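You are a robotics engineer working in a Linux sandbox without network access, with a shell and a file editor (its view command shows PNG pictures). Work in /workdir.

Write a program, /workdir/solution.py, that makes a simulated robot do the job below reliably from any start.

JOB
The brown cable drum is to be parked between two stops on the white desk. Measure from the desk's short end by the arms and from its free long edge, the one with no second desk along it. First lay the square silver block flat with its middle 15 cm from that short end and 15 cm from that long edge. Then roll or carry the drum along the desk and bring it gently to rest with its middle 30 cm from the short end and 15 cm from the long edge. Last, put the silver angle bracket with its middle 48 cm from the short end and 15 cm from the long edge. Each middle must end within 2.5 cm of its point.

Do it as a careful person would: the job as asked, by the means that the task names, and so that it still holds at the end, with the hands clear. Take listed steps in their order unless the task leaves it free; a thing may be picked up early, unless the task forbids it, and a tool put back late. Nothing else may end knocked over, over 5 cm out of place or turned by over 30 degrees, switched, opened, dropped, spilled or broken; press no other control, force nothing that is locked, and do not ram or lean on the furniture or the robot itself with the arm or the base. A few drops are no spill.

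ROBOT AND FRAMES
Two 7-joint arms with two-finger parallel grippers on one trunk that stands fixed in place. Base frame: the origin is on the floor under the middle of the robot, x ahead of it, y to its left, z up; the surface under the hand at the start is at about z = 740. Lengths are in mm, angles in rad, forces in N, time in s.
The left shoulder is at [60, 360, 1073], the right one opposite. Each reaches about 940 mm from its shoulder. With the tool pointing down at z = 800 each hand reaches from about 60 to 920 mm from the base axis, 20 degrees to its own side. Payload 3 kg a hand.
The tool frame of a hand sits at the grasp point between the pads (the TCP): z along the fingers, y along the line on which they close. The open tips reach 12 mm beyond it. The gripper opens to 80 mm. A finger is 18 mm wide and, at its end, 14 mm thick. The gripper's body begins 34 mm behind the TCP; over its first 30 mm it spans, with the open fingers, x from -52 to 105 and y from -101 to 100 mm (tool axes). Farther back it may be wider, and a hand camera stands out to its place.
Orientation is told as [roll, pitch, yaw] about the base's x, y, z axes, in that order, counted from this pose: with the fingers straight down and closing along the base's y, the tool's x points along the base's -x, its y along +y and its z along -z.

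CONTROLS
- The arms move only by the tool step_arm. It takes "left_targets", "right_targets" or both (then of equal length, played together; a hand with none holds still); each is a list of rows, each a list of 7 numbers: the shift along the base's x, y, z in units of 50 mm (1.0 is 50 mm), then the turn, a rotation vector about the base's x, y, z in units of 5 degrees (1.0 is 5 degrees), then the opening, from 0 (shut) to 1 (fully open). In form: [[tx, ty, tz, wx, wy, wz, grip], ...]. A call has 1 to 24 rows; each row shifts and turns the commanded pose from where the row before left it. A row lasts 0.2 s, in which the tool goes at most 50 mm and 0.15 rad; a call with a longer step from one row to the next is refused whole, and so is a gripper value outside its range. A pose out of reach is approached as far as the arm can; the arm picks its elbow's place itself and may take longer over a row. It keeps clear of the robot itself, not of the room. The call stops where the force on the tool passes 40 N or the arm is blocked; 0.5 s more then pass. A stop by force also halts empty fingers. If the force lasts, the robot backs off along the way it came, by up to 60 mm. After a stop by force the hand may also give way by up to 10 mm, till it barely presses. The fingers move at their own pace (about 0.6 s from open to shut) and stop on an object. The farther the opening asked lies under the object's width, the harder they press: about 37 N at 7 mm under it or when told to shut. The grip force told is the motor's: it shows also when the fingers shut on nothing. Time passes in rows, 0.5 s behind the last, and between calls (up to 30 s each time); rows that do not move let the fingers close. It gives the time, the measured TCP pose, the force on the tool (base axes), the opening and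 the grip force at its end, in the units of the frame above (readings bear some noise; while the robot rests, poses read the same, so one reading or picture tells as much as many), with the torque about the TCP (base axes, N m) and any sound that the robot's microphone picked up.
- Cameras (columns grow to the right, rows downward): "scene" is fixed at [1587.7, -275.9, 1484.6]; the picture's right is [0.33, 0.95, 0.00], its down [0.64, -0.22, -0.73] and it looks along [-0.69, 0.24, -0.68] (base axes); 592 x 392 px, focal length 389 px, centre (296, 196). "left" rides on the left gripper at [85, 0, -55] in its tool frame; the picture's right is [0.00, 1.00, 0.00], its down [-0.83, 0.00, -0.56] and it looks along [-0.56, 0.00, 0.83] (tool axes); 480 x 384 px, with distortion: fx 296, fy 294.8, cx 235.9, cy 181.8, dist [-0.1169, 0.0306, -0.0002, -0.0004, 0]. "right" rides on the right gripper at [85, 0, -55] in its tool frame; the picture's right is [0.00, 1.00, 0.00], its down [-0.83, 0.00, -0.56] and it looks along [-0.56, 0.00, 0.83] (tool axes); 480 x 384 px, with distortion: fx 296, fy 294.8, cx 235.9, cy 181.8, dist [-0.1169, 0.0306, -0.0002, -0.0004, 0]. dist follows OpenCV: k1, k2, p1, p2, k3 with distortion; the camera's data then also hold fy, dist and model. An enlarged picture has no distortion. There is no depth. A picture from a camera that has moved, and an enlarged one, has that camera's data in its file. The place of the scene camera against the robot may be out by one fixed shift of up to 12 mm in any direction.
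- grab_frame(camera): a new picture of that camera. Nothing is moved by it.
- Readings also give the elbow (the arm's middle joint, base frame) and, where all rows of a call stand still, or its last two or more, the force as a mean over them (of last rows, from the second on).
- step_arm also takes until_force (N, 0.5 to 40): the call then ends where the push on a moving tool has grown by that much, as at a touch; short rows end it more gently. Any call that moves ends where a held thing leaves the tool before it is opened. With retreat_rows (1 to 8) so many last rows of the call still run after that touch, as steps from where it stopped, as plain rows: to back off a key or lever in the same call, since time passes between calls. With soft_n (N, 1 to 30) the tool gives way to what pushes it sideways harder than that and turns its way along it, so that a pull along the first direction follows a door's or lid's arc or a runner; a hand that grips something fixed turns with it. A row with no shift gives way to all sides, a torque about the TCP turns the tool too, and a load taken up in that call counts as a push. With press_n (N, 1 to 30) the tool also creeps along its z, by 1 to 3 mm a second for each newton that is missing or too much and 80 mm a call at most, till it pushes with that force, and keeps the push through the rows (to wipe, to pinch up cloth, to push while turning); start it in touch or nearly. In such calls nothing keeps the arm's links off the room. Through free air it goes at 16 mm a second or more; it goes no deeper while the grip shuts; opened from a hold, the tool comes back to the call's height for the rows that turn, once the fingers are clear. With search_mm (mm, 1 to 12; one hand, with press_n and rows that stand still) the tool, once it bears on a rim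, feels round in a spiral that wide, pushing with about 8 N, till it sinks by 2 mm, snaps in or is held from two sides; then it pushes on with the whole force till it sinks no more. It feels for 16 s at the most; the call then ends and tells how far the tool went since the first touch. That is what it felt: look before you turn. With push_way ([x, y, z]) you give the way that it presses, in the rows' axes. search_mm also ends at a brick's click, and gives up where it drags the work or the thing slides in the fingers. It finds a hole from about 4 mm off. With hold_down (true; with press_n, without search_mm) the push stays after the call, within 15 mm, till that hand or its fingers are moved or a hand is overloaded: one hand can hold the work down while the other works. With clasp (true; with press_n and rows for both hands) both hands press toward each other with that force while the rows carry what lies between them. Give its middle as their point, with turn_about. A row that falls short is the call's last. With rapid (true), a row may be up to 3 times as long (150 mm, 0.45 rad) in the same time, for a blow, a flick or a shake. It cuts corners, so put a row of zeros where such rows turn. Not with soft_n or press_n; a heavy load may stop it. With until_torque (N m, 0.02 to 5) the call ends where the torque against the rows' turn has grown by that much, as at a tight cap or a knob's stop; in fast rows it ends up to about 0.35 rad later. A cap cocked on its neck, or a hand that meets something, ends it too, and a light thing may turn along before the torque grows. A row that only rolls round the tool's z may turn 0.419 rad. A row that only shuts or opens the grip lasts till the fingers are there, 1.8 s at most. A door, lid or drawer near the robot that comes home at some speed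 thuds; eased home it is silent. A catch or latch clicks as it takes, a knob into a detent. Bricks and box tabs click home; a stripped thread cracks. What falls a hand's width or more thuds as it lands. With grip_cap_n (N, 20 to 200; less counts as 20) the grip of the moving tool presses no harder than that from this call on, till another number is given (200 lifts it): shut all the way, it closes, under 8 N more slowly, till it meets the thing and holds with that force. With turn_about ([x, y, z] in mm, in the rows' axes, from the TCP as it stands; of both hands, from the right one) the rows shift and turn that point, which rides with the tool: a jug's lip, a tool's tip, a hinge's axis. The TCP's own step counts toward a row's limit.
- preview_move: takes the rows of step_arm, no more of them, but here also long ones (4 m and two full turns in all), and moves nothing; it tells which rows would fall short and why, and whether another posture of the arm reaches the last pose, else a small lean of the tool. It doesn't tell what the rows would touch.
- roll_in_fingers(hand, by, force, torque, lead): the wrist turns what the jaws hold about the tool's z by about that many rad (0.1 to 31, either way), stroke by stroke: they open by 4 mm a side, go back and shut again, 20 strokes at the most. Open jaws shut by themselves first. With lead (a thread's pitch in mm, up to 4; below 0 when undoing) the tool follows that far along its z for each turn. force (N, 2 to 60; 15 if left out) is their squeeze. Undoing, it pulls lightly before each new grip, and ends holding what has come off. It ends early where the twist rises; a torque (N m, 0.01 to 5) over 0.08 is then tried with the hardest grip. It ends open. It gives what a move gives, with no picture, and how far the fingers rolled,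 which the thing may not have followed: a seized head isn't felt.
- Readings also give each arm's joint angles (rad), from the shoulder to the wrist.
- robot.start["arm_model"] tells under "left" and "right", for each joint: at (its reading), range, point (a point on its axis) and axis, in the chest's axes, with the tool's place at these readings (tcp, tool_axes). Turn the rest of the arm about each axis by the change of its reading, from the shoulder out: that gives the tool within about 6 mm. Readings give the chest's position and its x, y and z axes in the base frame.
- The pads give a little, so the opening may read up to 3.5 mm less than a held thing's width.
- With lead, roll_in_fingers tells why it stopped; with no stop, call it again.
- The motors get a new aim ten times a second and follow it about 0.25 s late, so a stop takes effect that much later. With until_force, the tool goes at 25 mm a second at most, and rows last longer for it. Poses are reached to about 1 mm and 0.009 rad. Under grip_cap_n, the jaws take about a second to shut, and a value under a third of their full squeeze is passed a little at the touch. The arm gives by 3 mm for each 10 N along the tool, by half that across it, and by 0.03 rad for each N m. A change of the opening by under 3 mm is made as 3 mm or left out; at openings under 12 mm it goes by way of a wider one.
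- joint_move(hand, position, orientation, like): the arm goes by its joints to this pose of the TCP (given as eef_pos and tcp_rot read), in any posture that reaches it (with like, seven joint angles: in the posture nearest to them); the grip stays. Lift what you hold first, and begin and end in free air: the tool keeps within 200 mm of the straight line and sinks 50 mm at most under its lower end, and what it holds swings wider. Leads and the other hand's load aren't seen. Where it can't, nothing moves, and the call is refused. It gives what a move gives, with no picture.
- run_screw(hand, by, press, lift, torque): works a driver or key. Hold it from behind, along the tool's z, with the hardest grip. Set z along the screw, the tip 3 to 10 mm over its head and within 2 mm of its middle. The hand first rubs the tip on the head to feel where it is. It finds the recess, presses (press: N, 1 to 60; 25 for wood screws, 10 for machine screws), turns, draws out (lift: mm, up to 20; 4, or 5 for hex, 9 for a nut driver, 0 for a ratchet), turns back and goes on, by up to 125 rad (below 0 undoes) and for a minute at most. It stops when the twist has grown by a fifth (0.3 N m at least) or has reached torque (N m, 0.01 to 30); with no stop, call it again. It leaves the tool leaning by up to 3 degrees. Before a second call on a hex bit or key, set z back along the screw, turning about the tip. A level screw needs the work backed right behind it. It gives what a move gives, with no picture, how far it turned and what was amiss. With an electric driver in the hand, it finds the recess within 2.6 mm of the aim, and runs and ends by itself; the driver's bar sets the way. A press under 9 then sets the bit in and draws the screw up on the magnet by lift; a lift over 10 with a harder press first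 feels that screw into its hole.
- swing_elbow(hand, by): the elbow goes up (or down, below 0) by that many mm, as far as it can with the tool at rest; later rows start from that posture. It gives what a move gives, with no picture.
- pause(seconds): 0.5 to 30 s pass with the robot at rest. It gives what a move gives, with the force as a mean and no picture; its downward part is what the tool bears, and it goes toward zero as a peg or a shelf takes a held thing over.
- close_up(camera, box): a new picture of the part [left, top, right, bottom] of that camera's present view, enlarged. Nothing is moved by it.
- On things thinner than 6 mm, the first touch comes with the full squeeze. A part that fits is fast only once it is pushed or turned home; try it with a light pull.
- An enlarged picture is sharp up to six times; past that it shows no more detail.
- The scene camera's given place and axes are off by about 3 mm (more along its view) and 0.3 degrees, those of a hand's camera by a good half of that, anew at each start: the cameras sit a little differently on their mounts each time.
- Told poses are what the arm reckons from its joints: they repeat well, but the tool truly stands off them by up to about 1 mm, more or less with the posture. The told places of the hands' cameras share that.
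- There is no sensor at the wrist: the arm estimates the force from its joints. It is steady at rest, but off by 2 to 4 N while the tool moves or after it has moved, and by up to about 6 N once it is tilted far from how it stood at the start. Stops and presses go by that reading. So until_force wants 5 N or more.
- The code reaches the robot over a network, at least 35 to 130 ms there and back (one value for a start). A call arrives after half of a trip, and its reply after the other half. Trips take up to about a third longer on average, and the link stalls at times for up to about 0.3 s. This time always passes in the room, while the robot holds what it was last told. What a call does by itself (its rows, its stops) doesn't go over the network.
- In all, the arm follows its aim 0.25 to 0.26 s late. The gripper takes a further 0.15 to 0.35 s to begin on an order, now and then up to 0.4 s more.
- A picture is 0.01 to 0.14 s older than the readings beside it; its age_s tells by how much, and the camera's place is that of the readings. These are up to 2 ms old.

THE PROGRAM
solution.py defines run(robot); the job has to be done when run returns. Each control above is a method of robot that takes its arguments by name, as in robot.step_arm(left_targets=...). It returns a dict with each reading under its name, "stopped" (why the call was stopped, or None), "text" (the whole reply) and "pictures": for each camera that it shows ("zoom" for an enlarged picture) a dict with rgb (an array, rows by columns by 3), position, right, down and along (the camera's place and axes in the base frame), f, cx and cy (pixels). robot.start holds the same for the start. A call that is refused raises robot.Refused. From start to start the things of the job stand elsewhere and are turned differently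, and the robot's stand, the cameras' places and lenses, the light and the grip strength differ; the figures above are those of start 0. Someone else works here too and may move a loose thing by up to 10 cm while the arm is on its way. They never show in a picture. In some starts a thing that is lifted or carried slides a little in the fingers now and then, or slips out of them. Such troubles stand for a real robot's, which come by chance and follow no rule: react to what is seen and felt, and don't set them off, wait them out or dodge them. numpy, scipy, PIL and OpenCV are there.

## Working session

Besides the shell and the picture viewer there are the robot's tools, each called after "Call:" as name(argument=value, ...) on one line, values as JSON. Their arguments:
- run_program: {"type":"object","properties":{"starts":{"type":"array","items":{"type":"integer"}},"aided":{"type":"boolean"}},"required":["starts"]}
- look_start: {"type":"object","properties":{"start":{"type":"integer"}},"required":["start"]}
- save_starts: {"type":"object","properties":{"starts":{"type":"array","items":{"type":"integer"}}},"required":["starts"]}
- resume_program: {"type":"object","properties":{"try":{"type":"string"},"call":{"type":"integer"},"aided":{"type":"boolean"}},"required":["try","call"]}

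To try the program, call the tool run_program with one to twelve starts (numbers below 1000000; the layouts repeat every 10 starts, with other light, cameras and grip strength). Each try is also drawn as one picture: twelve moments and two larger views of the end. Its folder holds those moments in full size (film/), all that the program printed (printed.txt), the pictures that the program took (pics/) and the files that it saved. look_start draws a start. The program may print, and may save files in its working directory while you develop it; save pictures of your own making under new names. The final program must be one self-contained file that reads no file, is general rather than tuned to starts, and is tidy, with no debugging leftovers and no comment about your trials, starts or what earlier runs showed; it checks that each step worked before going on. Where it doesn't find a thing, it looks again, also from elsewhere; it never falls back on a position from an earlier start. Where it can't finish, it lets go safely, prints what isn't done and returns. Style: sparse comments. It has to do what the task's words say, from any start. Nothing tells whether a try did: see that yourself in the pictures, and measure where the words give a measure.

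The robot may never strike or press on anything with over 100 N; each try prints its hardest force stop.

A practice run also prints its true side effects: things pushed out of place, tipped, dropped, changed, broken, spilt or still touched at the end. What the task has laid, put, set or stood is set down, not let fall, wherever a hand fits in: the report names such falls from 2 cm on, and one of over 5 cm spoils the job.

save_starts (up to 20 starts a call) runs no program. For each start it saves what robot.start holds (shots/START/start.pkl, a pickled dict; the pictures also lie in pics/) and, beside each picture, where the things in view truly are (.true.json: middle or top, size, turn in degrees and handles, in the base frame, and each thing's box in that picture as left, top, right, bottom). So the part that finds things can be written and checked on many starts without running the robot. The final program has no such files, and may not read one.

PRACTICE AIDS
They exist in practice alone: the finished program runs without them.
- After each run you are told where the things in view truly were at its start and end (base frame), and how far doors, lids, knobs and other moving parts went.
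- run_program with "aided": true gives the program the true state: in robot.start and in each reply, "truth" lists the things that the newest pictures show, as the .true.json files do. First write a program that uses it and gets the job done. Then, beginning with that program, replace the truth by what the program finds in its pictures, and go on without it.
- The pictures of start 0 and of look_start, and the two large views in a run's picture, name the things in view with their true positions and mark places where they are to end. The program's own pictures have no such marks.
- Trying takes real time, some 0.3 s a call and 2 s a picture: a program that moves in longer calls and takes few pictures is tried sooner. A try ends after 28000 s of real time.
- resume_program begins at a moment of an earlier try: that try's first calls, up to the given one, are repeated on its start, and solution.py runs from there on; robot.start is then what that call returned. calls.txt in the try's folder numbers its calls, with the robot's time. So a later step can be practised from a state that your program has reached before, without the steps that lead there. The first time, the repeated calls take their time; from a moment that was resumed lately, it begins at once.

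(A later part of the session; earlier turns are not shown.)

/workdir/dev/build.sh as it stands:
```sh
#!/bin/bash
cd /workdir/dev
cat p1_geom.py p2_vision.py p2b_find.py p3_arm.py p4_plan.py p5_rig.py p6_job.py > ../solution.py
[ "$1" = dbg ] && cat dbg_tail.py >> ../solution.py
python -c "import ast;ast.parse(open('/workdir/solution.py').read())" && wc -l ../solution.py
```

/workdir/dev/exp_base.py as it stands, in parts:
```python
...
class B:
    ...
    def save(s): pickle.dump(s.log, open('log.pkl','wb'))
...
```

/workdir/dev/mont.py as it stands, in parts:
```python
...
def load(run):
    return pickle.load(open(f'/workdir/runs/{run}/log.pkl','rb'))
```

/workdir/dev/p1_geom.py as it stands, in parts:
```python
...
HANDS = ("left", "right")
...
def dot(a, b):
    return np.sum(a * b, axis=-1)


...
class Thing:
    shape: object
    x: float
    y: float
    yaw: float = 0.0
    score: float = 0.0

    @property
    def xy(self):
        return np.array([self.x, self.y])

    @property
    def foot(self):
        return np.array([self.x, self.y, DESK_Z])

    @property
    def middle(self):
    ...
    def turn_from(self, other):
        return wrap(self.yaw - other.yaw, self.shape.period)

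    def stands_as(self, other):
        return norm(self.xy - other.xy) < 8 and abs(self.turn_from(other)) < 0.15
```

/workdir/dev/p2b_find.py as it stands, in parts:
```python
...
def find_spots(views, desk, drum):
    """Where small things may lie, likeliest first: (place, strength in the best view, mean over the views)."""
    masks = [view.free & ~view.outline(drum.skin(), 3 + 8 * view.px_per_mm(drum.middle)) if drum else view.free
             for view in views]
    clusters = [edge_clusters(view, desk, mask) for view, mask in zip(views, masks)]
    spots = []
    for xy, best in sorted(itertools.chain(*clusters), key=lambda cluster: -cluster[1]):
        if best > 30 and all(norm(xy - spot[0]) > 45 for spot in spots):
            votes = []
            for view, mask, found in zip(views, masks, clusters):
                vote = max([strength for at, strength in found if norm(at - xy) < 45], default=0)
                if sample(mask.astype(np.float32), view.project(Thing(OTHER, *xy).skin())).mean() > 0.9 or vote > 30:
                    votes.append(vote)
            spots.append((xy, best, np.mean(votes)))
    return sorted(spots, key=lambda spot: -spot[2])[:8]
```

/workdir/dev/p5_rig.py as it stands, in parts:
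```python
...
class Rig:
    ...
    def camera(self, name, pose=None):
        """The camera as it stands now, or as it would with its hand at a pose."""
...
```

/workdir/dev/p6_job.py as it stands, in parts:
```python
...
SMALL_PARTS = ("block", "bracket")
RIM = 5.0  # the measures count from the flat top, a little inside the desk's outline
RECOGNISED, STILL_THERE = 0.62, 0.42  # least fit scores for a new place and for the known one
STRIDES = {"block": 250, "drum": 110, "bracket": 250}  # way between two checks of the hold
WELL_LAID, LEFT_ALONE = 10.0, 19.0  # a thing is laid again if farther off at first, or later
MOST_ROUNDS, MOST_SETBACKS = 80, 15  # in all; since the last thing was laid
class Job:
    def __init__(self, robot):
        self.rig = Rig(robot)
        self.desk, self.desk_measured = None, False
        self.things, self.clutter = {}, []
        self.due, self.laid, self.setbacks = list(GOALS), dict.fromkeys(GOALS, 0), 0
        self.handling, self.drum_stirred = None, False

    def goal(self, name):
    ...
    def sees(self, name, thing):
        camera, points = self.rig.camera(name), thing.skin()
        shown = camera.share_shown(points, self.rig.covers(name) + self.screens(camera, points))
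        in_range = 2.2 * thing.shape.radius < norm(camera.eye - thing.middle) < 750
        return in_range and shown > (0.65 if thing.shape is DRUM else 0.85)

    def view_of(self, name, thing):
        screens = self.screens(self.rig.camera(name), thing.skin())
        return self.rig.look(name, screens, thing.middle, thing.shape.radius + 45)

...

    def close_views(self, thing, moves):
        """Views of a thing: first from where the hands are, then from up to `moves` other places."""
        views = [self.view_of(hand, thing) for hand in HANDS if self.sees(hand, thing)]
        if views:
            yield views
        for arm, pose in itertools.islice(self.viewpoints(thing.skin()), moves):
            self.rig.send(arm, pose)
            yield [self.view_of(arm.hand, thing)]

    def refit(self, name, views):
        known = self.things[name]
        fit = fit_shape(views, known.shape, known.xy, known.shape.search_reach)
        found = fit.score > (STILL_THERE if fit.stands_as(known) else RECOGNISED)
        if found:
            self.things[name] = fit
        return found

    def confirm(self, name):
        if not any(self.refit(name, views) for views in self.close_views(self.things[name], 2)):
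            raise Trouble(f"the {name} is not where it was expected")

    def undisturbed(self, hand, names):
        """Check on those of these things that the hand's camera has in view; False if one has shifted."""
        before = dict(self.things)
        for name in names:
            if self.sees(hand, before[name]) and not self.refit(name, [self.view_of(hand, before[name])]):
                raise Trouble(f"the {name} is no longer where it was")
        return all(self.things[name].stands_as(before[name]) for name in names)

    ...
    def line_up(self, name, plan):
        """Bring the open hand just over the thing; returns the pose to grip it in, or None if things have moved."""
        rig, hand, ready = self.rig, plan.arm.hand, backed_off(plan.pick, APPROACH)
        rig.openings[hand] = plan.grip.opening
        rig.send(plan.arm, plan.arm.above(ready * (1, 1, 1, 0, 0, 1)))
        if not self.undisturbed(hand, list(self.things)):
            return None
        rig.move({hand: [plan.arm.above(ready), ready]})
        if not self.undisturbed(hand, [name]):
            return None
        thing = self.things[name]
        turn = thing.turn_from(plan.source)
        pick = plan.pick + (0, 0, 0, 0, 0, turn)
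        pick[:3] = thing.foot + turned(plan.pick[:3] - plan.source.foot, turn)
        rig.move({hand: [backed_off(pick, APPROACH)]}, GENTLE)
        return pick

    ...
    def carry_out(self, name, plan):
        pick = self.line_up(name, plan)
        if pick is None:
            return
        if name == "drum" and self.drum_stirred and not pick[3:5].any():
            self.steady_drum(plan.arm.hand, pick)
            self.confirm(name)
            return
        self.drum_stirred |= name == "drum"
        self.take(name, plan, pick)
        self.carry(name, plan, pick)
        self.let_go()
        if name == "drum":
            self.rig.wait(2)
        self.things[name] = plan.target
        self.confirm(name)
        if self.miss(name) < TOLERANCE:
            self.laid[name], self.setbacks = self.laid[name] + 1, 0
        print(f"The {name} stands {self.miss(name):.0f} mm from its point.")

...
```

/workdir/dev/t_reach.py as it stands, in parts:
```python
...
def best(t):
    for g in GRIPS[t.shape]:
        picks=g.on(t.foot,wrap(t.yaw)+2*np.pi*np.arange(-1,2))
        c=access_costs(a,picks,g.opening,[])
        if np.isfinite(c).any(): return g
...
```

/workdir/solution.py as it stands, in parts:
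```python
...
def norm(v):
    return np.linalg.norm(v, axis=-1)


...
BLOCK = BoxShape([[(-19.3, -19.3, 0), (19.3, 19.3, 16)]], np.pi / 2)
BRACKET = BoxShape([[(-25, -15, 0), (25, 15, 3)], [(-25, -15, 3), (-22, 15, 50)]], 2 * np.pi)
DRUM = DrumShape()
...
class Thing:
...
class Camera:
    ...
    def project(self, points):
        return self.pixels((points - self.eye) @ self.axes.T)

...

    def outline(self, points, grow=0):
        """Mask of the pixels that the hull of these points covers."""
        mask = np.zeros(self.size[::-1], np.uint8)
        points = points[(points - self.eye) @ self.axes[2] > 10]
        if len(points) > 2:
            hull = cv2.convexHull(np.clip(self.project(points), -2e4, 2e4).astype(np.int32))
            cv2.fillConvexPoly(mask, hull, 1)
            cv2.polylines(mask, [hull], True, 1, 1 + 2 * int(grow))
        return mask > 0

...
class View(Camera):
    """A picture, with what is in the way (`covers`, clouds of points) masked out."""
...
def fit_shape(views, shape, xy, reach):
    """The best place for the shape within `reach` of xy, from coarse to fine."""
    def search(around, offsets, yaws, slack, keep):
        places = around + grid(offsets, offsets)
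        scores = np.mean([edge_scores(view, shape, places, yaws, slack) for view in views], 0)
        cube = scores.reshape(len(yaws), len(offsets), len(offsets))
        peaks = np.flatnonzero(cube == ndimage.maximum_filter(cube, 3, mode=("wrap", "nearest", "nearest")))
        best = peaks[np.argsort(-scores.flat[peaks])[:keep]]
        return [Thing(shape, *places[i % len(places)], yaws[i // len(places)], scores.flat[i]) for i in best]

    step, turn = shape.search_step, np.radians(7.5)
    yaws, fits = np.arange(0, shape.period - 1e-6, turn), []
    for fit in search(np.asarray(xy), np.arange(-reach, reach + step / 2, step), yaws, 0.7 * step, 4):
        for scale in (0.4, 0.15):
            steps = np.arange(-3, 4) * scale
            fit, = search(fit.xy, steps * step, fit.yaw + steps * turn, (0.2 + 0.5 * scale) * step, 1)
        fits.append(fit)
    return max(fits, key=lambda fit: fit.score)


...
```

```bash
cd /workdir && cut -c1-220 runs/023_start756/calls.txt | sed -n 28,90p; ls runs/023_start756/pics | sed -n 1,80p | tr '\n' ' '; cat dev/replay.py; cat dev/dbg_tail.py
```

```text
28 31.8 s step_arm
29 34.7 s step_arm
30 36.7 s step_arm
31 38.0 s step_arm
32 41.4 s step_arm
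33 44.8 s step_arm
34 47.9 s step_arm
35 49.7 s step_arm
36 51.6 s step_arm
37 51.7 s close_up
38 54.3 s step_arm
39 57.5 s step_arm
40 62.1 s step_arm
41 62.3 s grab_frame
42 62.5 s close_up
43 67.9 s step_arm
44 71.5 s step_arm
45 71.6 s close_up
46 75.6 s step_arm
47 80.3 s step_arm
48 80.4 s grab_frame
49 80.7 s close_up
50 86.0 s step_arm
51 89.5 s step_arm
52 89.6 s close_up
53 93.6 s step_arm
54 98.2 s step_arm
55 98.4 s grab_frame
56 98.7 s close_up
57 104.0 s step_arm
58 107.5 s step_arm
59 107.6 s close_up
60 111.6 s step_arm
61 116.2 s step_arm
62 116.3 s grab_frame
63 116.6 s close_up
64 122.0 s step_arm
65 125.4 s step_arm
66 125.5 s close_up
67 129.5 s step_arm
68 134.1 s step_arm
69 134.3 s grab_frame
70 134.6 s close_up
71 139.9 s step_arm
72 143.4 s step_arm
73 143.5 s close_up
74 147.5 s step_arm
75 152.1 s step_arm
76 152.3 s grab_frame
77 152.6 s close_up
78 157.9 s step_arm
79 161.4 s step_arm
80 161.5 s close_up
81 165.5 s step_arm
82 170.2 s step_arm
83 170.3 s grab_frame
84 170.6 s close_up
85 175.9 s step_arm
86 179.4 s step_arm
87 179.5 s close_up
88 183.5 s step_arm
89 188.1 s step_arm
90 188.2 s grab_frame
000_left.json 000_left.png 000_right.json 000_right.png 000_scene.json 000_scene.png 002_left.json 002_left.png 003_right.json 003_right.png 006_left.json 006_left.png 007_right.json 007_right.png 008_scene.json 008_scene.png 009_zoom.json 009_zoom.png 010_zoom.json 010_zoom.png 011_zoom.json 011_zoom.png 012_zoom.json 012_zoom.png 013_zoom.json 013_zoom.png 014_zoom.json 014_zoom.png 015_zoom.json 015_zoom.png 016_zoom.json 016_zoom.png 018_zoom.json 018_zoom.png 019_zoom.json 019_zoom.png 023_zoom.json 023_zoom.png 026_right.json 026_right.png 028_zoom.json 028_zoom.png 029_zoom.json 029_zoom.png 032_zoom.json 032_zoom.png 045_zoom.json 045_zoom.png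 050_left.json 050_left.png 051_zoom.json 051_zoom.png 056_zoom.json 056_zoom.png 060_left.json 060_left.png 061_zoom.json 061_zoom.png 066_zoom.json 066_zoom.png 070_left.json 070_left.png 071_zoom.json 071_zoom.png 076_zoom.json 076_zoom.png 080_left.json 080_left.png 081_zoom.json 081_zoom.png 085_zoom.json 085_zoom.png 089_left.json 089_left.png 090_zoom.json 090_zoom.png 094_zoom.json 094_zoom.png 098_left.json 098_left.png from ov import *
import glob
class Fake:
    def __init__(s,start): s.start=start
def walk(run):
    """yields (index, name, kw, result, rig with the reading of that moment)"""
    log=getlog(run); rig=Rig(Fake(log[0][2]))
    for i,(n,kw,r) in enumerate(log):
        if 'left_eef_pos' in r: rig.reading=r
        yield i,n,kw,r,rig
def true_desk(log):
    for _,_,r in log:
        for t in r.get('truth') or []:
            if t['name']=='white desk':
                tc=np.array(t['top'][:2])+((-351,-487) if t['yaw']==90 else (-487,351))
                ax=np.array([[0,1.],[1,0]]) if t['yaw']==90 else np.array([[1.,0],[0,-1]])
                return Desk(tc-5*ax.sum(0),ax,800)
def surveys(run):
    """each: 4 hand views + scene, with the truth at that time"""
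    views=[]; T={}
    for i,n,kw,r,rig in walk(run):
        for t in r.get('truth') or []:
            if 'centre' in t: T[t['name']]=t
        if n=='grab_frame':
            v=View(r['pictures'][kw['camera']],rig.covers(kw['camera'])); views.append(v)
            if kw['camera']=='scene': yield i,views[-5:],dict(T)


_run = run


def run(robot):
    import pickle, time, traceback
    log, notes = [], []

    class Spy:
        Refused, start = robot.Refused, robot.start

        def __getattr__(self, name):
            def call(**kw):
                res = getattr(robot, name)(**kw)
                log.append((name, kw, res))
                if name == 'step_arm':
                    hs = [h for h in HANDS if h + '_targets' in kw]
                    notes.append(f"[{len(log)}] t={res['clock']:.1f} " + ' | '.join(
                        f"{h} n={len(kw[h+'_targets'])} {np.round(res[h+'_eef_pos']).astype(int).tolist()} {np.degrees(res[h+'_tcp_rot']).round().astype(int).tolist()} F={np.round(res[h+'_wrist_force'],1).tolist()} w={res[h+'_gripper_width']} g={res[h+'_grasp_force']} q={np.round(res[h+'_joint angles'],1).tolist()}" for h in hs)
                        + f" {kw.get('until_force','')} stop={res['stopped']}")
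                else:
                    notes.append(f"[{len(log)}] {name} {kw}" + (f" -> q={np.round(res[kw['hand']+'_joint angles'],1).tolist()} {res[kw['hand']+'_eef_pos']} stop={res['stopped']}" if 'hand' in kw else ''))
                return res
            return call

    g = globals()
    _fit = fit_shape
    names = {BLOCK: 'motor mount block', DRUM: 'cable drum', BRACKET: 'angle bracket'}

    def fit(views, shape, xy, reach):
        r = _fit(views, shape, xy, reach)
        err = ''
        for _, _, res in log[::-1]:
            t = [t for t in res.get('truth') or [] if t['name'] == names.get(shape)]
            if t and res['pictures']:
                err = f" err={np.round(r.xy - t[0]['centre'][:2], 1).tolist()} dyaw={np.degrees(wrap(r.yaw - np.radians(t[0]['yaw'] + 90 * (shape is BRACKET)), shape.period)):.1f} z={t[0]['centre'][2]} tilt={t[0].get('tilt')}"
                break
        notes.append(f"    fit {names.get(shape)} n={len(views)} reach={reach} at {np.round(xy).tolist()} -> {r.xy.round(1).tolist()} yaw={np.degrees(r.yaw):.0f} score={r.score:.2f}{err}")
        return r
    g['fit_shape'] = fit
    _co = Job.carry_out

    def co(self, name, plan):
        notes.append(f"  PLAN {name} {plan.arm.hand} open={plan.grip.opening} pick={plan.pick[:3].round().tolist()} {np.degrees(plan.pick[3:]).round().tolist()} place={plan.place[:3].round().tolist()} {np.degrees(plan.place[3:]).round().tolist()} via={[r[:3].round().tolist() for r in plan.route[1:-1]]} cost={plan.cost:.1f} clutter={[c.xy.round().tolist() for c in self.clutter]} corner={self.desk.corner.round(1).tolist()} yaw={np.degrees(self.desk.yaw):.1f}")
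        return _co(self, name, plan)
    Job.carry_out = co
    import builtins
    g['print'] = lambda *a: (notes.append('>>> ' + ' '.join(map(str, a))), builtins.print(*a))
    try:
        _run(Spy())
    except Exception:
        notes.append(traceback.format_exc())
        raise
    finally:
        open('notes.txt', 'w').write('\n'.join(notes) + '\n')
        pickle.dump([('start', {}, robot.start)] + log, open('log.pkl', 'wb'))
```

View /workdir/runs/023_start756/film.png

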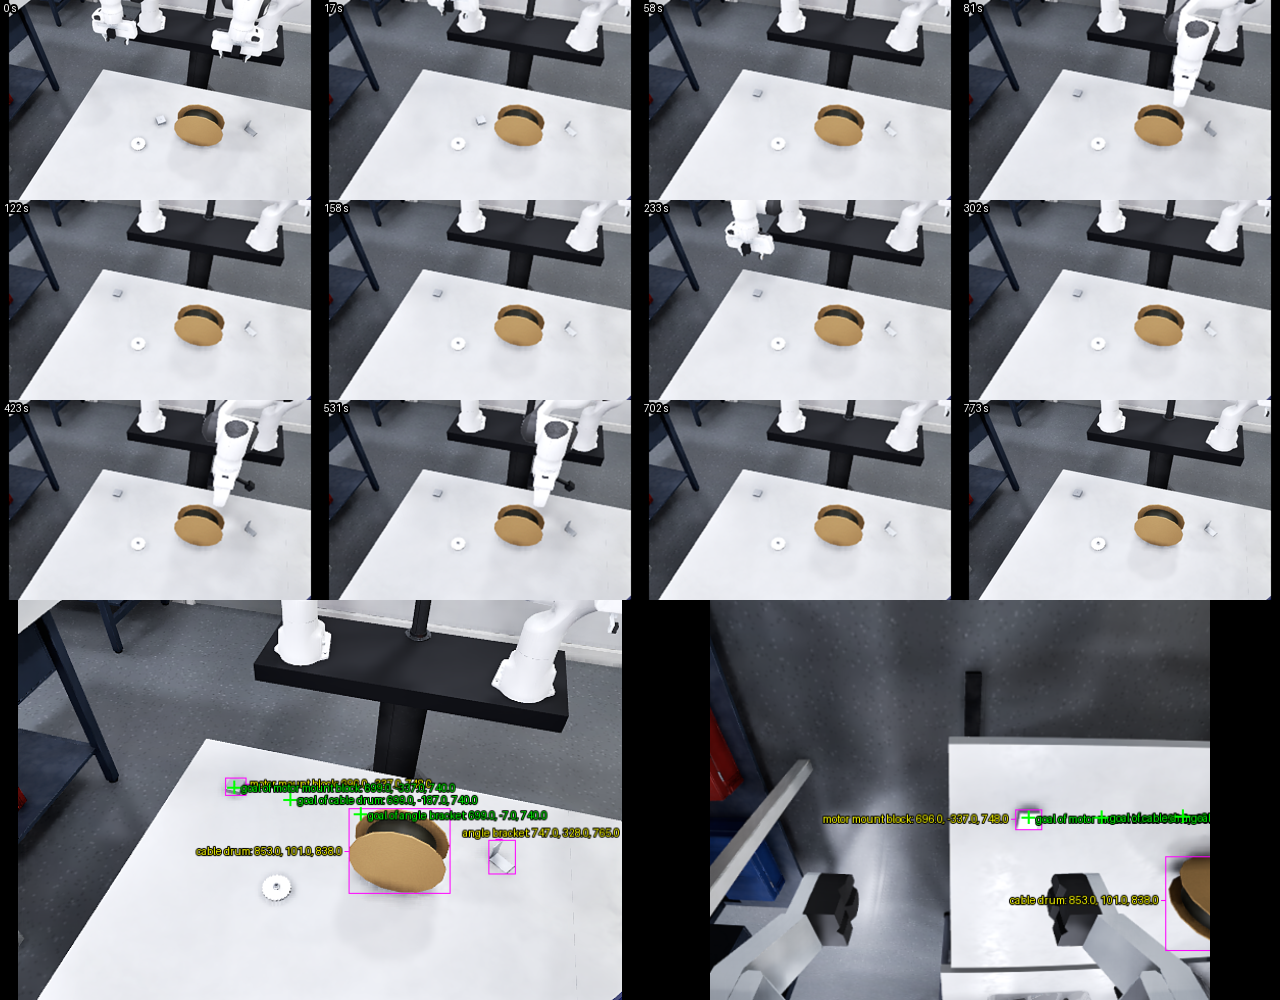

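```bash
cd /workdir/dev && cat > t_756.py <<'EOF'
import sys, json, glob
sys.path.insert(0,'/workdir')
from solution import *
from PIL import Image
R='/workdir/runs/023_start756/pics/'
def pic(n):
    d=json.load(open(R+n+'.json')); d['rgb']=np.array(Image.open(R+n+'.png').convert('RGB')); return d
print(json.load(open(R+'050_left.json')))
ims=[]
for n in ['050_left','051_zoom','056_zoom','060_left','061_zoom','066_zoom']:
    p=pic(n); v=View(p,[])
    out=[]
    for sh,xy in ((DRUM,(853,101)),(BRACKET,(747,328)),(BLOCK,(696,-337))):
        t=Thing(sh,*xy)
        px=v.project(t.middle)
        if 0<px[0]<v.size[0] and 0<px[1]<v.size[1]:
            f=fit_shape([v],sh,np.array(xy,float),sh.search_reach)
            out.append((xy,(f.xy-xy).round(1),round(np.degrees(f.yaw),1),round(f.score,2), round(norm(v.eye-t.middle))))
    print(n,v.eye.round(),out)
    ims.append(cv2.resize(p['rgb'],(480,384)))
Image.fromarray(np.vstack([np.hstack(ims[:3]),np.hstack(ims[3:])])).save('ov.png')
EOF
python t_756.py
```

```text
{'position': [805.8, 238.7, 1054.1], 'right': [1.0, -0.0019, 0.0013], 'down': [-0.0024, -0.8274, 0.5616], 'along': [0.0001, -0.5616, -0.8274], 'f': 296.0, 'cx': 235.9, 'cy': 181.8, 'fy': 294.8, 'dist': [-0.1169, 0.0306, -0.0002, -0.0004, 0], 'model': 'radial', 'age_s': 0.038}
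050_left [ 806.  239. 1054.] [((853, 101), array([ 0., -1.]), np.float64(90.0), np.float64(0.79), 261), ((696, -337), array([ 4.4, 11.9]), np.float64(0.0), np.float64(0.53), 661)]
051_zoom [ 806.  239. 1054.] [((696, -337), array([ 4.6, 10. ]), np.float64(0.0), np.float64(0.82), 661)]
056_zoom [ 614. -327. 1055.] [((696, -337), array([-0.6, -2.5]), np.float64(0.0), np.float64(0.93), 318)]
060_left [ 805.  238. 1054.] [((853, 101), array([ 0., -1.]), np.float64(90.0), np.float64(0.78), 260), ((696, -337), array([ 4. , 11.1]), np.float64(1.9), np.float64(0.56), 661)]
061_zoom [ 805.  238. 1054.] [((696, -337), array([4.6, 9.6]), np.float64(0.0), np.float64(0.84), 661)]
066_zoom [ 615. -328. 1056.] [((696, -337), array([-0.6, -2.9]), np.float64(0.0), np.float64(0.91), 318)]
```

View /workdir/dev/ov.png

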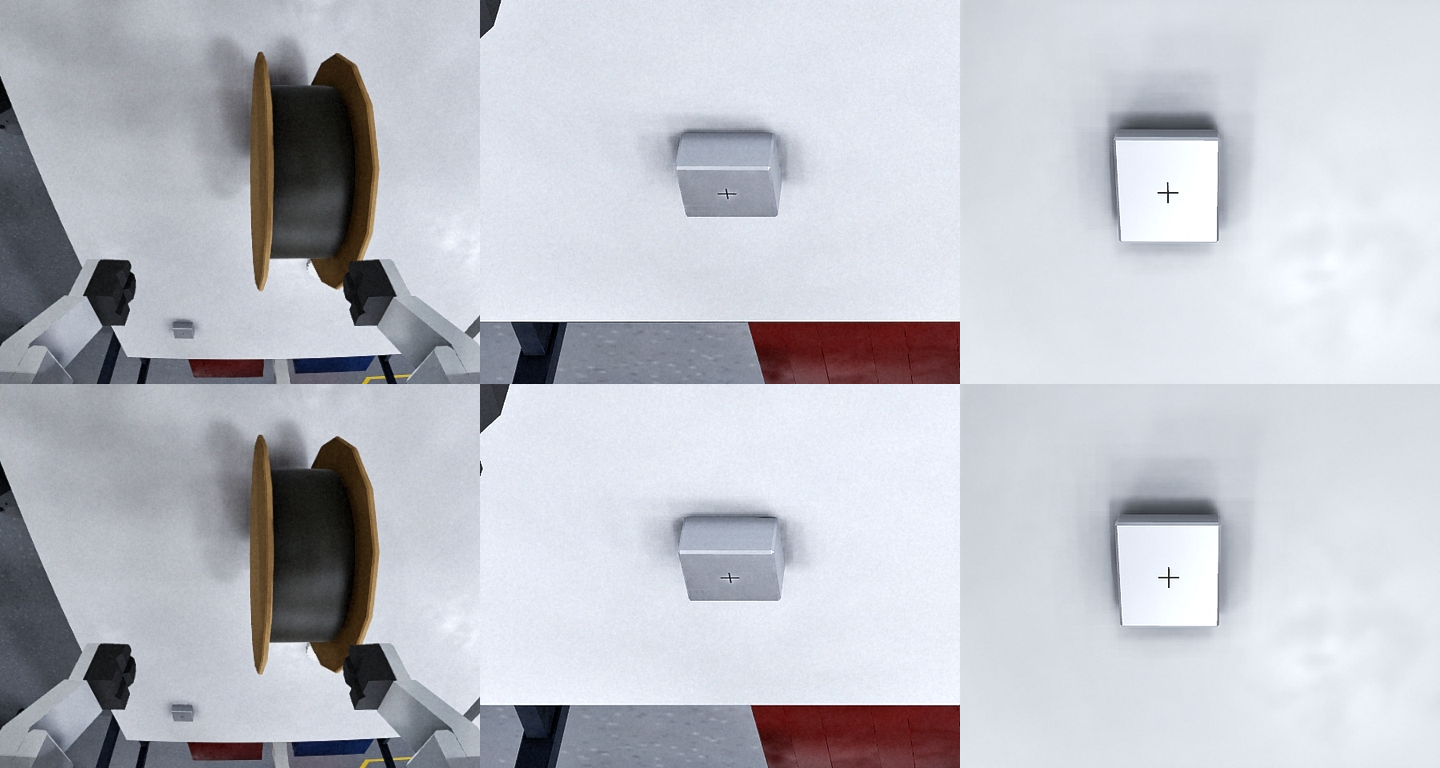

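```bash
cd /workdir/dev && cat ov.py | head -30; cat > t_doubt.py <<'EOF'
import re,glob,pickle,sys
import numpy as np
rows=[]
for run in sorted(glob.glob('/workdir/runs/01[6-9]_*')+glob.glob('/workdir/runs/02[01]_*')):
    try:
        log=pickle.load(open(run+'/log.pkl','rb')); notes=open(run+'/notes.txt').read().split('\n')
    except Exception as e: continue
    idx=None
    for line in notes:
        m=re.match(r'\[(\d+)\] (close_up|grab_frame)',line)
        if m: idx=int(m.group(1))
        m=re.match(r'\s+fit (motor mount block|cable drum|angle bracket) n=1 reach=(\d+) .*-> \[(.*?), (.*?)\] yaw=.* score=([\d.]+) err=\[(.*?), (.*?)\]',line)
        if m and idx and m.group(2) in('30','63') and float(m.group(5))>0.5:
            pic=list(log[idx][2]['pictures'].values())[0]
            h={'m':8,'c':98,'a':25}[m.group(1)[0]]
            way=np.array(pic['position'])-[float(m.group(3)),float(m.group(4)),740+h]
            rows.append(('mca'.index(m.group(1)[0]),way@way/way[2],np.hypot(float(m.group(6)),float(m.group(7)))))
rows=np.array(rows)
for k,n in enumerate(('block','drum','bracket')):
    for lo,hi in ((0,200),(200,400),(400,600),(600,900),(900,1300),(1300,4000)):
        r=rows[(rows[:,0]==k)&(rows[:,1]>=lo)&(rows[:,1]<hi)]
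        if len(r): print(n,lo,hi,len(r),'err med/90/max',np.percentile(r[:,2],[50,90,100]).round(1),'ratio max',(r[:,2]/r[:,1]).max().round(4))
EOF
python t_doubt.py
python - <<'EOF'
import re,glob,numpy as np
C={0:(549,-387),5:(599,-537),2:(213,101),9:(213,201)}
for l in (1,3,6,7): C[l]=(549,-487)
for l in (4,8): C[l]=(213,151)
out=[]
for run in sorted(glob.glob('/workdir/runs/01[6-9]_*')+glob.glob('/workdir/runs/02[01]_*')):
    try: t=open(run+'/notes.txt').read()
    except: continue
    m=re.search(r'corner=\[(.*?), (.*?)\]',t)
    if not m: continue
    l=int(run.split('start')[1])%10
    d=np.array(C[l])-[float(m.group(1)),float(m.group(2))]
    out.append((d[1],d[0]) if l in (0,1,3,5,6,7) else (d[0],-d[1]))
out=np.array(out); print('rim from short end, long edge: mean',out.mean(0).round(1),'sd',out.std(0).round(1),len(out))
EOF
```

```text
import sys,pickle
exec(''.join(open(f'/workdir/dev/{f}.py').read() for f in ('p1_geom','p2_vision','p2b_find','p3_arm','p4_plan','p5_rig','p6_job')))
NAMES={'motor mount block':BLOCK,'cable drum':DRUM,'angle bracket':BRACKET}
def getlog(run): return pickle.load(open(f'/workdir/runs/{run}/log.pkl','rb'))
def true_things(res):
    return [Thing(NAMES[t['name']],*t['centre'][:2],np.radians(t['yaw']+90*(t['name']=='angle bracket'))) for t in res.get('truth') or [] if t['name'] in NAMES]
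def pic_of(log,i):
    return list(log[i][2]['pictures'].values())[0]
def overlay(pic,things,k=2):
    im=cv2.resize(np.asarray(pic['rgb']),None,fx=k,fy=k,interpolation=cv2.INTER_CUBIC); cam=Camera(pic)
    for t in things:
        w=t.shape.shown(t.to_own(cam.eye))
        for p in cam.project(t.to_world(t.shape.points[w>0])):
            cv2.circle(im,tuple(((p+.5)*k).astype(int).tolist()),2,(0,255,0),-1)
    return im
if __name__=='__main__':
    log=getlog(sys.argv[1])
    ims=[overlay(pic_of(log,int(i)),true_things(log[int(i)][2])) for i in sys.argv[2:]]
    ims=[cv2.resize(i,(960,768)) for i in ims]
    while len(ims)%2: ims.append(ims[0]*0)
    cv2.imwrite('/workdir/dev/ov.png',np.vstack([np.hstack(ims[i:i+2]) for i in range(0,len(ims),2)])[...,::-1])
block 0 200 110 err med/90/max [1.9 3.  3.9] ratio max 0.0215
block 200 400 134 err med/90/max [ 1.5  3.2 14.2] ratio max 0.0568
block 400 600 2 err med/90/max [1.6 2.  2.1] ratio max 0.0043
block 600 900 36 err med/90/max [2.5 4.  6.6] ratio max 0.0082
block 900 1300 5 err med/90/max [3.1 5.4 6.3] ratio max 0.0057
block 1300 4000 20 err med/90/max [4.5 6.7 8.3] ratio max 0.006
drum 200 400 279 err med/90/max [ 3.1  6.  16. ] ratio max 0.0495
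drum 400 600 34 err med/90/max [1.9 3.4 5.2] ratio max 0.0112
drum 600 900 18 err med/90/max [2.3 5.7 7.8] ratio max 0.0109
drum 900 1300 47 err med/90/max [3.1 5.9 7.4] ratio max 0.0075
bracket 0 200 58 err med/90/max [1.8 3.5 4.5] ratio max 0.0245
bracket 200 400 146 err med/90/max [1.9 3.9 6.2] ratio max 0.023
bracket 400 600 29 err med/90/max [1.9 4.2 7.6] ratio max 0.0146
bracket 600 900 20 err med/90/max [2.3 3.  4.1] ratio max 0.0047
bracket 900 1300 24 err med/90/max [3.2 4.9 6.1] ratio max 0.0054
bracket 1300 4000 30 err med/90/max [ 6.2 12.3 12.7] ratio max 0.0075
rim from short end, long edge: mean [3.9 9.1] sd [1.6 2.2] 60
```

```bash
cd /workdir/dev && mkdir -p bak23 && cp p*.py bak23/ && python - <<'EOF'
def sub(f, a, b):
    t=open(f).read(); assert t.count(a)==1,(f,a,t.count(a)); open(f,'w').write(t.replace(a,b))
import glob
def where(a):
    fs=[f for f in glob.glob('p[0-9]*.py') if a in open(f).read()]; assert len(fs)==1,(a,fs); return fs[0]
def s(a,b): sub(where(a),a,b)
s('''    score: float = 0.0

''','''    score: float = 0.0
    doubt: float = np.inf  # how far off the place may be

''')
s('''    def stands_as(self, other):
        return norm(self.xy - other.xy) < 8 and abs(self.turn_from(other)) < 0.15
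''','''    def stands_as(self, other, slack):
        return norm(self.xy - other.xy) < max(slack, 8) and abs(self.turn_from(other)) < 0.15
''')
s('''    def outline(self, points, grow=0):''','''    def doubt(self, point):
        """How far the camera's small misalignment may shift a point along the desk."""
        way = self.eye - point
        return 0.012 * dot(way, way) / max(way[2], 1.0)

    def outline(self, points, grow=0):''')
s('''    return max(fits, key=lambda fit: fit.score)
''','''    best = max(fits, key=lambda fit: fit.score)
    return replace(best, doubt=np.mean([view.doubt(best.middle) for view in views]))
''')
s('''    return sorted(spots, key=lambda spot: -spot[2])[:8]
''','''    return sorted(spots, key=lambda spot: -spot[2])[:8]

''')
s('''RIM = 5.0  # the measures''','''RIM = (4.0, 7.0)  # the measures''')
s('''WELL_LAID, LEFT_ALONE = 10.0, 19.0''','''WELL_LAID, LEFT_ALONE = 10.0, 17.0''')
s('''STRIDES = {"block"''','''SURE = 7.0  # most doubt in a view that confirms a place
STRIDES = {"block"''')
s('''        self.handling, self.drum_stirred = None, False
''','''        self.handling, self.drum_stirred, self.false_starts = None, False, 0
''')
s('''    def close_views(self, thing, moves):
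        """Views of a thing: first from where the hands are, then from up to `moves` other places."""
        views = [self.view_of(hand, thing) for hand in HANDS if self.sees(hand, thing)]
''','''    def close_views(self, thing, moves, doubt=np.inf):
        """Views of a thing: first from where the hands are, then from up to `moves` other places."""
        views = [self.view_of(hand, thing) for hand in HANDS
                 if self.sees(hand, thing) and self.rig.camera(hand).doubt(thing.middle) < doubt]
''')
s('''        known = self.things[name]
        fit = fit_shape(views, known.shape, known.xy, known.shape.search_reach)
        found = fit.score > (STILL_THERE if fit.stands_as(known) else RECOGNISED)
        if found:
            self.things[name] = fit
        return found
''','''        """Find a thing again; a much poorer view counts only if it shows a shift beyond its doubt."""
        known = self.things[name]
        fit = fit_shape(views, known.shape, known.xy, known.shape.search_reach)
        agrees = fit.stands_as(known, fit.doubt)
        found = fit.score > (STILL_THERE if agrees else RECOGNISED)
        if found and (not agrees or fit.doubt < max(2 * known.doubt, SURE)):
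            self.things[name] = fit
        return found
''')
s('''self.close_views(self.things[name], 2)):''','''self.close_views(self.things[name], 2, SURE)):''')
s('''stands_as(before[name]) for name in names)''','''stands_as(before[name], 2 * self.false_starts) for name in names)''')
s('''        if not self.undisturbed(hand, list(self.things)):
''','''        if not self.undisturbed(hand, list(self.things) if self.false_starts < 3 else [name]):
''')
s('''        pick = self.line_up(name, plan)
        if pick is None:
            return
''','''        pick = self.line_up(name, plan)
        if pick is None:
            self.false_starts += 1
            return
        self.false_starts = 0
''')
EOF
grep -n "stands_as\|false_starts" p*.py; ./build.sh dbg; diff <(cat bak23/p1_geom.py bak23/p2_vision.py bak23/p2b_find.py bak23/p3_arm.py bak23/p4_plan.py bak23/p5_rig.py bak23/p6_job.py) <(cat p1_geom.py p2_vision.py p2b_find.py p3_arm.py p4_plan.py p5_rig.py p6_job.py) | head -120
```

```text
p1_geom.py:224:    def stands_as(self, other, slack):
p6_job.py:25:        self.handling, self.drum_stirred, self.false_starts = None, False, 0
p6_job.py:89:        agrees = fit.stands_as(known, fit.doubt)
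p6_job.py:105:        return all(self.things[name].stands_as(before[name], 2 * self.false_starts) for name in names)
p6_job.py:214:        if not self.undisturbed(hand, list(self.things) if self.false_starts < 3 else [name]):
p6_job.py:284:            self.false_starts += 1
p6_job.py:286:        self.false_starts = 0
1355 ../solution.py
194a195
>     doubt: float = np.inf  # how far off the place may be
223,224c224,225
<     def stands_as(self, other):
<         return norm(self.xy - other.xy) < 8 and abs(self.turn_from(other)) < 0.15
---
>     def stands_as(self, other, slack):
>         return norm(self.xy - other.xy) < max(slack, 8) and abs(self.turn_from(other)) < 0.15
258a260,264
>     def doubt(self, point):
>         """How far the camera's small misalignment may shift a point along the desk."""
>         way = self.eye - point
>         return 0.012 * dot(way, way) / max(way[2], 1.0)
> 
387c393,394
<     return max(fits, key=lambda fit: fit.score)
---
>     best = max(fits, key=lambda fit: fit.score)
>     return replace(best, doubt=np.mean([view.doubt(best.middle) for view in views]))
548a556
> 
967c975
< RIM = 5.0  # the measures count from the flat top, a little inside the desk's outline
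---
> RIM = (4.0, 7.0)  # the measures count from the flat top, a little inside the desk's outline
968a977
> SURE = 7.0  # most doubt in a view that confirms a place
970c979
< WELL_LAID, LEFT_ALONE = 10.0, 19.0  # a thing is laid again if farther off at first, or later
---
> WELL_LAID, LEFT_ALONE = 10.0, 17.0  # a thing is laid again if farther off at first, or later
980c989
<         self.handling, self.drum_stirred = None, False
---
>         self.handling, self.drum_stirred, self.false_starts = None, False, 0
1030c1039
<     def close_views(self, thing, moves):
---
>     def close_views(self, thing, moves, doubt=np.inf):
1032c1041,1042
<         views = [self.view_of(hand, thing) for hand in HANDS if self.sees(hand, thing)]
---
>         views = [self.view_of(hand, thing) for hand in HANDS
>                  if self.sees(hand, thing) and self.rig.camera(hand).doubt(thing.middle) < doubt]
1039a1050
>         """Find a thing again; a much poorer view counts only if it shows a shift beyond its doubt."""
1042,1043c1053,1055
<         found = fit.score > (STILL_THERE if fit.stands_as(known) else RECOGNISED)
<         if found:
---
>         agrees = fit.stands_as(known, fit.doubt)
>         found = fit.score > (STILL_THERE if agrees else RECOGNISED)
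>         if found and (not agrees or fit.doubt < max(2 * known.doubt, SURE)):
1048c1060
<         if not any(self.refit(name, views) for views in self.close_views(self.things[name], 2)):
---
>         if not any(self.refit(name, views) for views in self.close_views(self.things[name], 2, SURE)):
1057c1069
<         return all(self.things[name].stands_as(before[name]) for name in names)
---
>         return all(self.things[name].stands_as(before[name], 2 * self.false_starts) for name in names)
1166c1178
<         if not self.undisturbed(hand, list(self.things)):
---
>         if not self.undisturbed(hand, list(self.things) if self.false_starts < 3 else [name]):
1235a1248
>             self.false_starts += 1
1236a1250
>         self.false_starts = 0
```

Call:
run_program(starts=[756,2006,2016,2003,2005,2007,2001,2000,2002,2004,2008,2009], aided=true)

```text
start 756: the program ran to its end; ended at 329 s after 205 calls; force stops 0; side effects: none; picture: runs/024_start756/film.png
truly, at the start (base frame, mm): motor mount block middle [802.0, -78.0, 748.0], turned -56.0 degrees; white desk top [900.0, 0.0, 740.0], turned 90.0 degrees; cable drum middle [853.0, 101.0, 838.0], turned 90.0 degrees; angle bracket middle [747.0, 328.0, 765.0], turned -35.0 degrees
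truly, at the end (base frame, mm): motor mount block middle [695.0, -336.0, 748.0], turned 1.0 degrees; white desk top [900.0, 0.0, 740.0], turned 90.0 degrees; cable drum middle [694.0, -185.0, 838.0], turned 90.0 degrees; angle bracket middle [694.0, -11.0, 765.0], turned -90.0 degrees
Looking again: the block is no longer where it was.
The drum stands 416 mm from its point.
The block stands 1 mm from its point.
Looking again: the drum has slid in the fingers.
The drum stands 13 mm from its point.
The drum stands 2 mm from its point.
The bracket stands 2 mm from its point.
Done.

start 2006: the program ran to its end; ended at 137 s after 82 calls; force stops 0; side effects: none; picture: runs/024_start2006/film.png
truly, at the start (base frame, mm): motor mount block middle [802.0, -78.0, 748.0], turned -56.0 degrees; white desk top [900.0, 0.0, 740.0], turned 90.0 degrees; cable drum middle [853.0, 101.0, 838.0], turned 90.0 degrees; angle bracket middle [747.0, 328.0, 765.0], turned -35.0 degrees
truly, at the end (base frame, mm): motor mount block middle [696.0, -337.0, 748.0], turned -90.0 degrees; white desk top [900.0, 0.0, 740.0], turned 90.0 degrees; cable drum middle [696.0, -184.0, 838.0], turned 90.0 degrees; angle bracket middle [694.0, -6.0, 765.0], turned -90.0 degrees
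The block stands 1 mm from its point.
The drum stands 2 mm from its point.
The bracket stands 1 mm from its point.
Done.

start 2016: the program ran to its end; ended at 235 s after 140 calls; force stops 0; side effects: none; picture: runs/024_start2016/film.png
truly, at the start (base frame, mm): motor mount block middle [802.0, -78.0, 748.0], turned -56.0 degrees; white desk top [900.0, 0.0, 740.0], turned 90.0 degrees; cable drum middle [853.0, 101.0, 838.0], turned 90.0 degrees; angle bracket middle [747.0, 328.0, 765.0], turned -35.0 degrees
truly, at the end (base frame, mm): motor mount block middle [698.0, -335.0, 748.0], turned -90.0 degrees; white desk top [900.0, 0.0, 740.0], turned 90.0 degrees; cable drum middle [699.0, -180.0, 840.0], turned 90.0 degrees; angle bracket middle [695.0, -7.0, 765.0], turned -90.0 degrees
Looking again: the block is no longer where it was.
The drum stands 409 mm from its point.
The block stands 2 mm from its point.
The drum stands 4 mm from its point.
The bracket stands 2 mm from its point.
Done.

start 2003: the program ran to its end; ended at 139 s after 86 calls; force stops 0; side effects: none; picture: runs/024_start2003/film.png
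truly, at the start (base frame, mm): motor mount block middle [598.0, 86.0, 748.0], turned 60.0 degrees; white desk top [900.0, 0.0, 740.0], turned 90.0 degrees; cable drum middle [845.0, 146.0, 838.0], turned 90.0 degrees; angle bracket middle [690.0, 242.0, 765.0], turned 159.0 degrees; nylon gear middle [950.0, -113.0, 747.0], turned 90.0 degrees
truly, at the end (base frame, mm): motor mount block middle [697.0, -334.0, 748.0], turned 89.0 degrees; white desk top [900.0, 0.0, 740.0], turned 90.0 degrees; cable drum middle [697.0, -185.0, 838.0], turned 90.0 degrees; angle bracket middle [696.0, -4.0, 765.0], turned 90.0 degrees
The block stands 0 mm from its point.
The drum stands 1 mm from its point.
The bracket stands 0 mm from its point.
Done.

start 2005: the program ran to its end; ended at 298 s after 199 calls; force stops 0; side effects: none; picture: runs/024_start2005/film.png
truly, at the start (base frame, mm): motor mount block middle [663.0, 18.0, 748.0], turned 129.0 degrees; white desk top [950.0, -50.0, 740.0], turned 90.0 degrees; cable drum middle [748.0, 18.0, 838.0], turned 90.0 degrees; angle bracket middle [698.0, 339.0, 765.0], turned -71.0 degrees
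truly, at the end (base frame, mm): motor mount block middle [746.0, -387.0, 748.0], turned 90.0 degrees; white desk top [950.0, -50.0, 740.0], turned 90.0 degrees; cable drum middle [747.0, -237.0, 838.0], turned 90.0 degrees; angle bracket middle [746.0, -56.0, 765.0], turned -90.0 degrees
Looking again: a move was stopped (stopped in row 3 (right hand): the held thing left the tool; the commanded pose is now the measured one).
The block stands 2 mm from its point.
Looking again: the drum has slid in the fingers.
Looking again: the drum has slid in the fingers.
The drum stands 0 mm from its point.
The bracket stands 2 mm from its point.
Done.

start 2007: the program ran to its end; ended at 155 s after 103 calls; force stops 0; side effects: none; picture: runs/024_start2007/film.png
truly, at the start (base frame, mm): motor mount block middle [688.0, -245.0, 748.0], turned 67.0 degrees; white desk top [900.0, 0.0, 740.0], turned 90.0 degrees; cable drum middle [779.0, -78.0, 838.0], turned 90.0 degrees; angle bracket middle [743.0, 400.0, 765.0], turned -51.0 degrees
truly, at the end (base frame, mm): motor mount block middle [695.0, -335.0, 748.0], turned 89.0 degrees; white desk top [900.0, 0.0, 740.0], turned 90.0 degrees; cable drum middle [696.0, -187.0, 838.0], turned 90.0 degrees; angle bracket middle [697.0, -6.0, 765.0], turned -89.0 degrees
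Looking again: a move was stopped (stopped in row 13 (right hand): the held thing left the tool; the commanded pose is now the measured one).
The block stands 1 mm from its point.
The drum stands 1 mm from its point.
The bracket stands 2 mm from its point.
Done.

start 2001: the program ran to its end; ended at 195 s after 128 calls; force stops 0; side effects: none; picture: runs/024_start2001/film.png
truly, at the start (base frame, mm): motor mount block middle [693.0, -136.0, 748.0], turned -47.0 degrees; white desk top [900.0, 0.0, 740.0], turned 90.0 degrees; cable drum middle [725.0, 66.0, 838.0], turned 90.0 degrees; angle bracket middle [670.0, 335.0, 765.0], turned -46.0 degrees
truly, at the end (base frame, mm): motor mount block middle [698.0, -338.0, 748.0], turned -90.0 degrees; white desk top [900.0, 0.0, 740.0], turned 90.0 degrees; cable drum middle [702.0, -189.0, 840.0], turned 90.0 degrees; angle bracket middle [698.0, -12.0, 765.0], turned -90.0 degrees
Looking again: a move was stopped (stopped in row 8 (right hand): the held thing left the tool; the commanded pose is now the measured one).
The block stands 1 mm from its point.
Looking again: the drum has slid in the fingers.
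The drum stands 4 mm from its point.
The bracket stands 1 mm from its point.
Done.

start 2000: the program ran to its end; ended at 118 s after 74 calls; force stops 0; side effects: none; picture: runs/024_start2000/film.png
truly, at the start (base frame, mm): motor mount block middle [622.0, -146.0, 748.0], turned -13.0 degrees; white desk top [900.0, 100.0, 740.0], turned 90.0 degrees; cable drum middle [707.0, 99.0, 838.0], turned 90.0 degrees; angle bracket middle [649.0, 286.0, 765.0], turned 135.0 degrees
truly, at the end (base frame, mm): motor mount block middle [697.0, -237.0, 748.0], turned -1.0 degrees; white desk top [900.0, 100.0, 740.0], turned 90.0 degrees; cable drum middle [696.0, -89.0, 838.0], turned 90.0 degrees; angle bracket middle [696.0, 92.0, 765.0], turned 90.0 degrees
The block stands 1 mm from its point.
The drum stands 0 mm from its point.
The bracket stands 1 mm from its point.
Done.

start 2002: the program ran to its end; ended at 178 s after 111 calls; force stops 0; side effects: none; picture: runs/024_start2002/film.png
truly, at the start (base frame, mm): motor mount block middle [571.0, 15.0, 748.0], turned 46.0 degrees; white desk top [700.0, -250.0, 740.0], turned 0.0 degrees; cable drum middle [617.0, -363.0, 838.0], turned 0.0 degrees; angle bracket middle [861.0, -183.0, 765.0], turned -62.0 degrees; nylon gear middle [383.0, -300.0, 747.0], turned 0.0 degrees
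truly, at the end (base frame, mm): motor mount block middle [363.0, -43.0, 748.0], turned 90.0 degrees; white desk top [700.0, -250.0, 740.0], turned 0.0 degrees; cable drum middle [515.0, -46.0, 840.0], turned 0.0 degrees; angle bracket middle [692.0, -45.0, 765.0], turned 60.0 degrees; nylon gear middle [383.0, -300.0, 747.0], turned 0.0 degrees
Looking again: the block is no longer where it was.
The block stands 1 mm from its point.
The drum stands 1 mm from its point.
The bracket stands 2 mm from its point.
Done.

start 2004: the program ran to its end; ended at 163 s after 90 calls; force stops 0; side effects: none; picture: runs/024_start2004/film.png
truly, at the start (base frame, mm): motor mount block middle [456.0, -18.0, 748.0], turned -159.0 degrees; white desk top [700.0, -200.0, 740.0], turned 0.0 degrees; cable drum middle [642.0, -28.0, 838.0], turned 0.0 degrees; angle bracket middle [779.0, 115.0, 765.0], turned 62.0 degrees; nylon gear middle [450.0, -185.0, 747.0], turned 0.0 degrees
truly, at the end (base frame, mm): motor mount block middle [364.0, 0.0, 748.0], turned 180.0 degrees; white desk top [700.0, -200.0, 740.0], turned 0.0 degrees; cable drum middle [513.0, -2.0, 838.0], turned 0.0 degrees; angle bracket middle [694.0, -1.0, 765.0], turned 180.0 degrees
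The block stands 2 mm from its point.
The drum stands 1 mm from its point.
The bracket stands 1 mm from its point.
Done.

start 2008: the program ran to its end; ended at 199 s after 120 calls; force stops 0; side effects: none; picture: runs/024_start2008/film.png
truly, at the start (base frame, mm): motor mount block middle [539.0, -56.0, 748.0], turned -100.0 degrees; white desk top [700.0, -200.0, 740.0], turned 0.0 degrees; cable drum middle [750.0, -64.0, 838.0], turned 0.0 degrees; angle bracket middle [756.0, 20.0, 765.0], turned 126.0 degrees; nylon gear middle [360.0, -250.0, 747.0], turned 0.0 degrees
truly, at the end (base frame, mm): motor mount block middle [364.0, 4.0, 748.0], turned -90.0 degrees; white desk top [700.0, -200.0, 740.0], turned 0.0 degrees; cable drum middle [513.0, 2.0, 840.0], turned 0.0 degrees; angle bracket middle [691.0, 4.0, 765.0], turned 30.0 degrees
Looking again: a move was stopped (stopped in row 3 (left hand): the held thing left the tool; the commanded pose is now the measured one).
The block stands 1 mm from its point.
The drum stands 2 mm from its point.
The bracket stands 1 mm from its point.
Done.

start 2009: the program ran to its end; ended at 171 s after 100 calls; force stops 0; side effects: none; picture: runs/024_start2009/film.png
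truly, at the start (base frame, mm): motor mount block middle [580.0, -188.0, 748.0], turned -170.0 degrees; white desk top [700.0, -150.0, 740.0], turned 0.0 degrees; cable drum middle [828.0, -380.0, 838.0], turned 0.0 degrees; angle bracket middle [650.0, -109.0, 765.0], turned 64.0 degrees; nylon gear middle [450.0, -338.0, 747.0], turned 0.0 degrees
truly, at the end (base frame, mm): motor mount block middle [366.0, 56.0, 748.0], turned -180.0 degrees; white desk top [700.0, -150.0, 740.0], turned 0.0 degrees; cable drum middle [515.0, 54.0, 840.0], turned 0.0 degrees; angle bracket middle [694.0, 58.0, 765.0], turned 60.0 degrees; nylon gear middle [450.0, -338.0, 747.0], turned 0.0 degrees
Looking again: the block is no longer where it was.
The block stands 2 mm from its point.
The drum stands 1 mm from its point.
The bracket stands 2 mm from its point.
Done.
```

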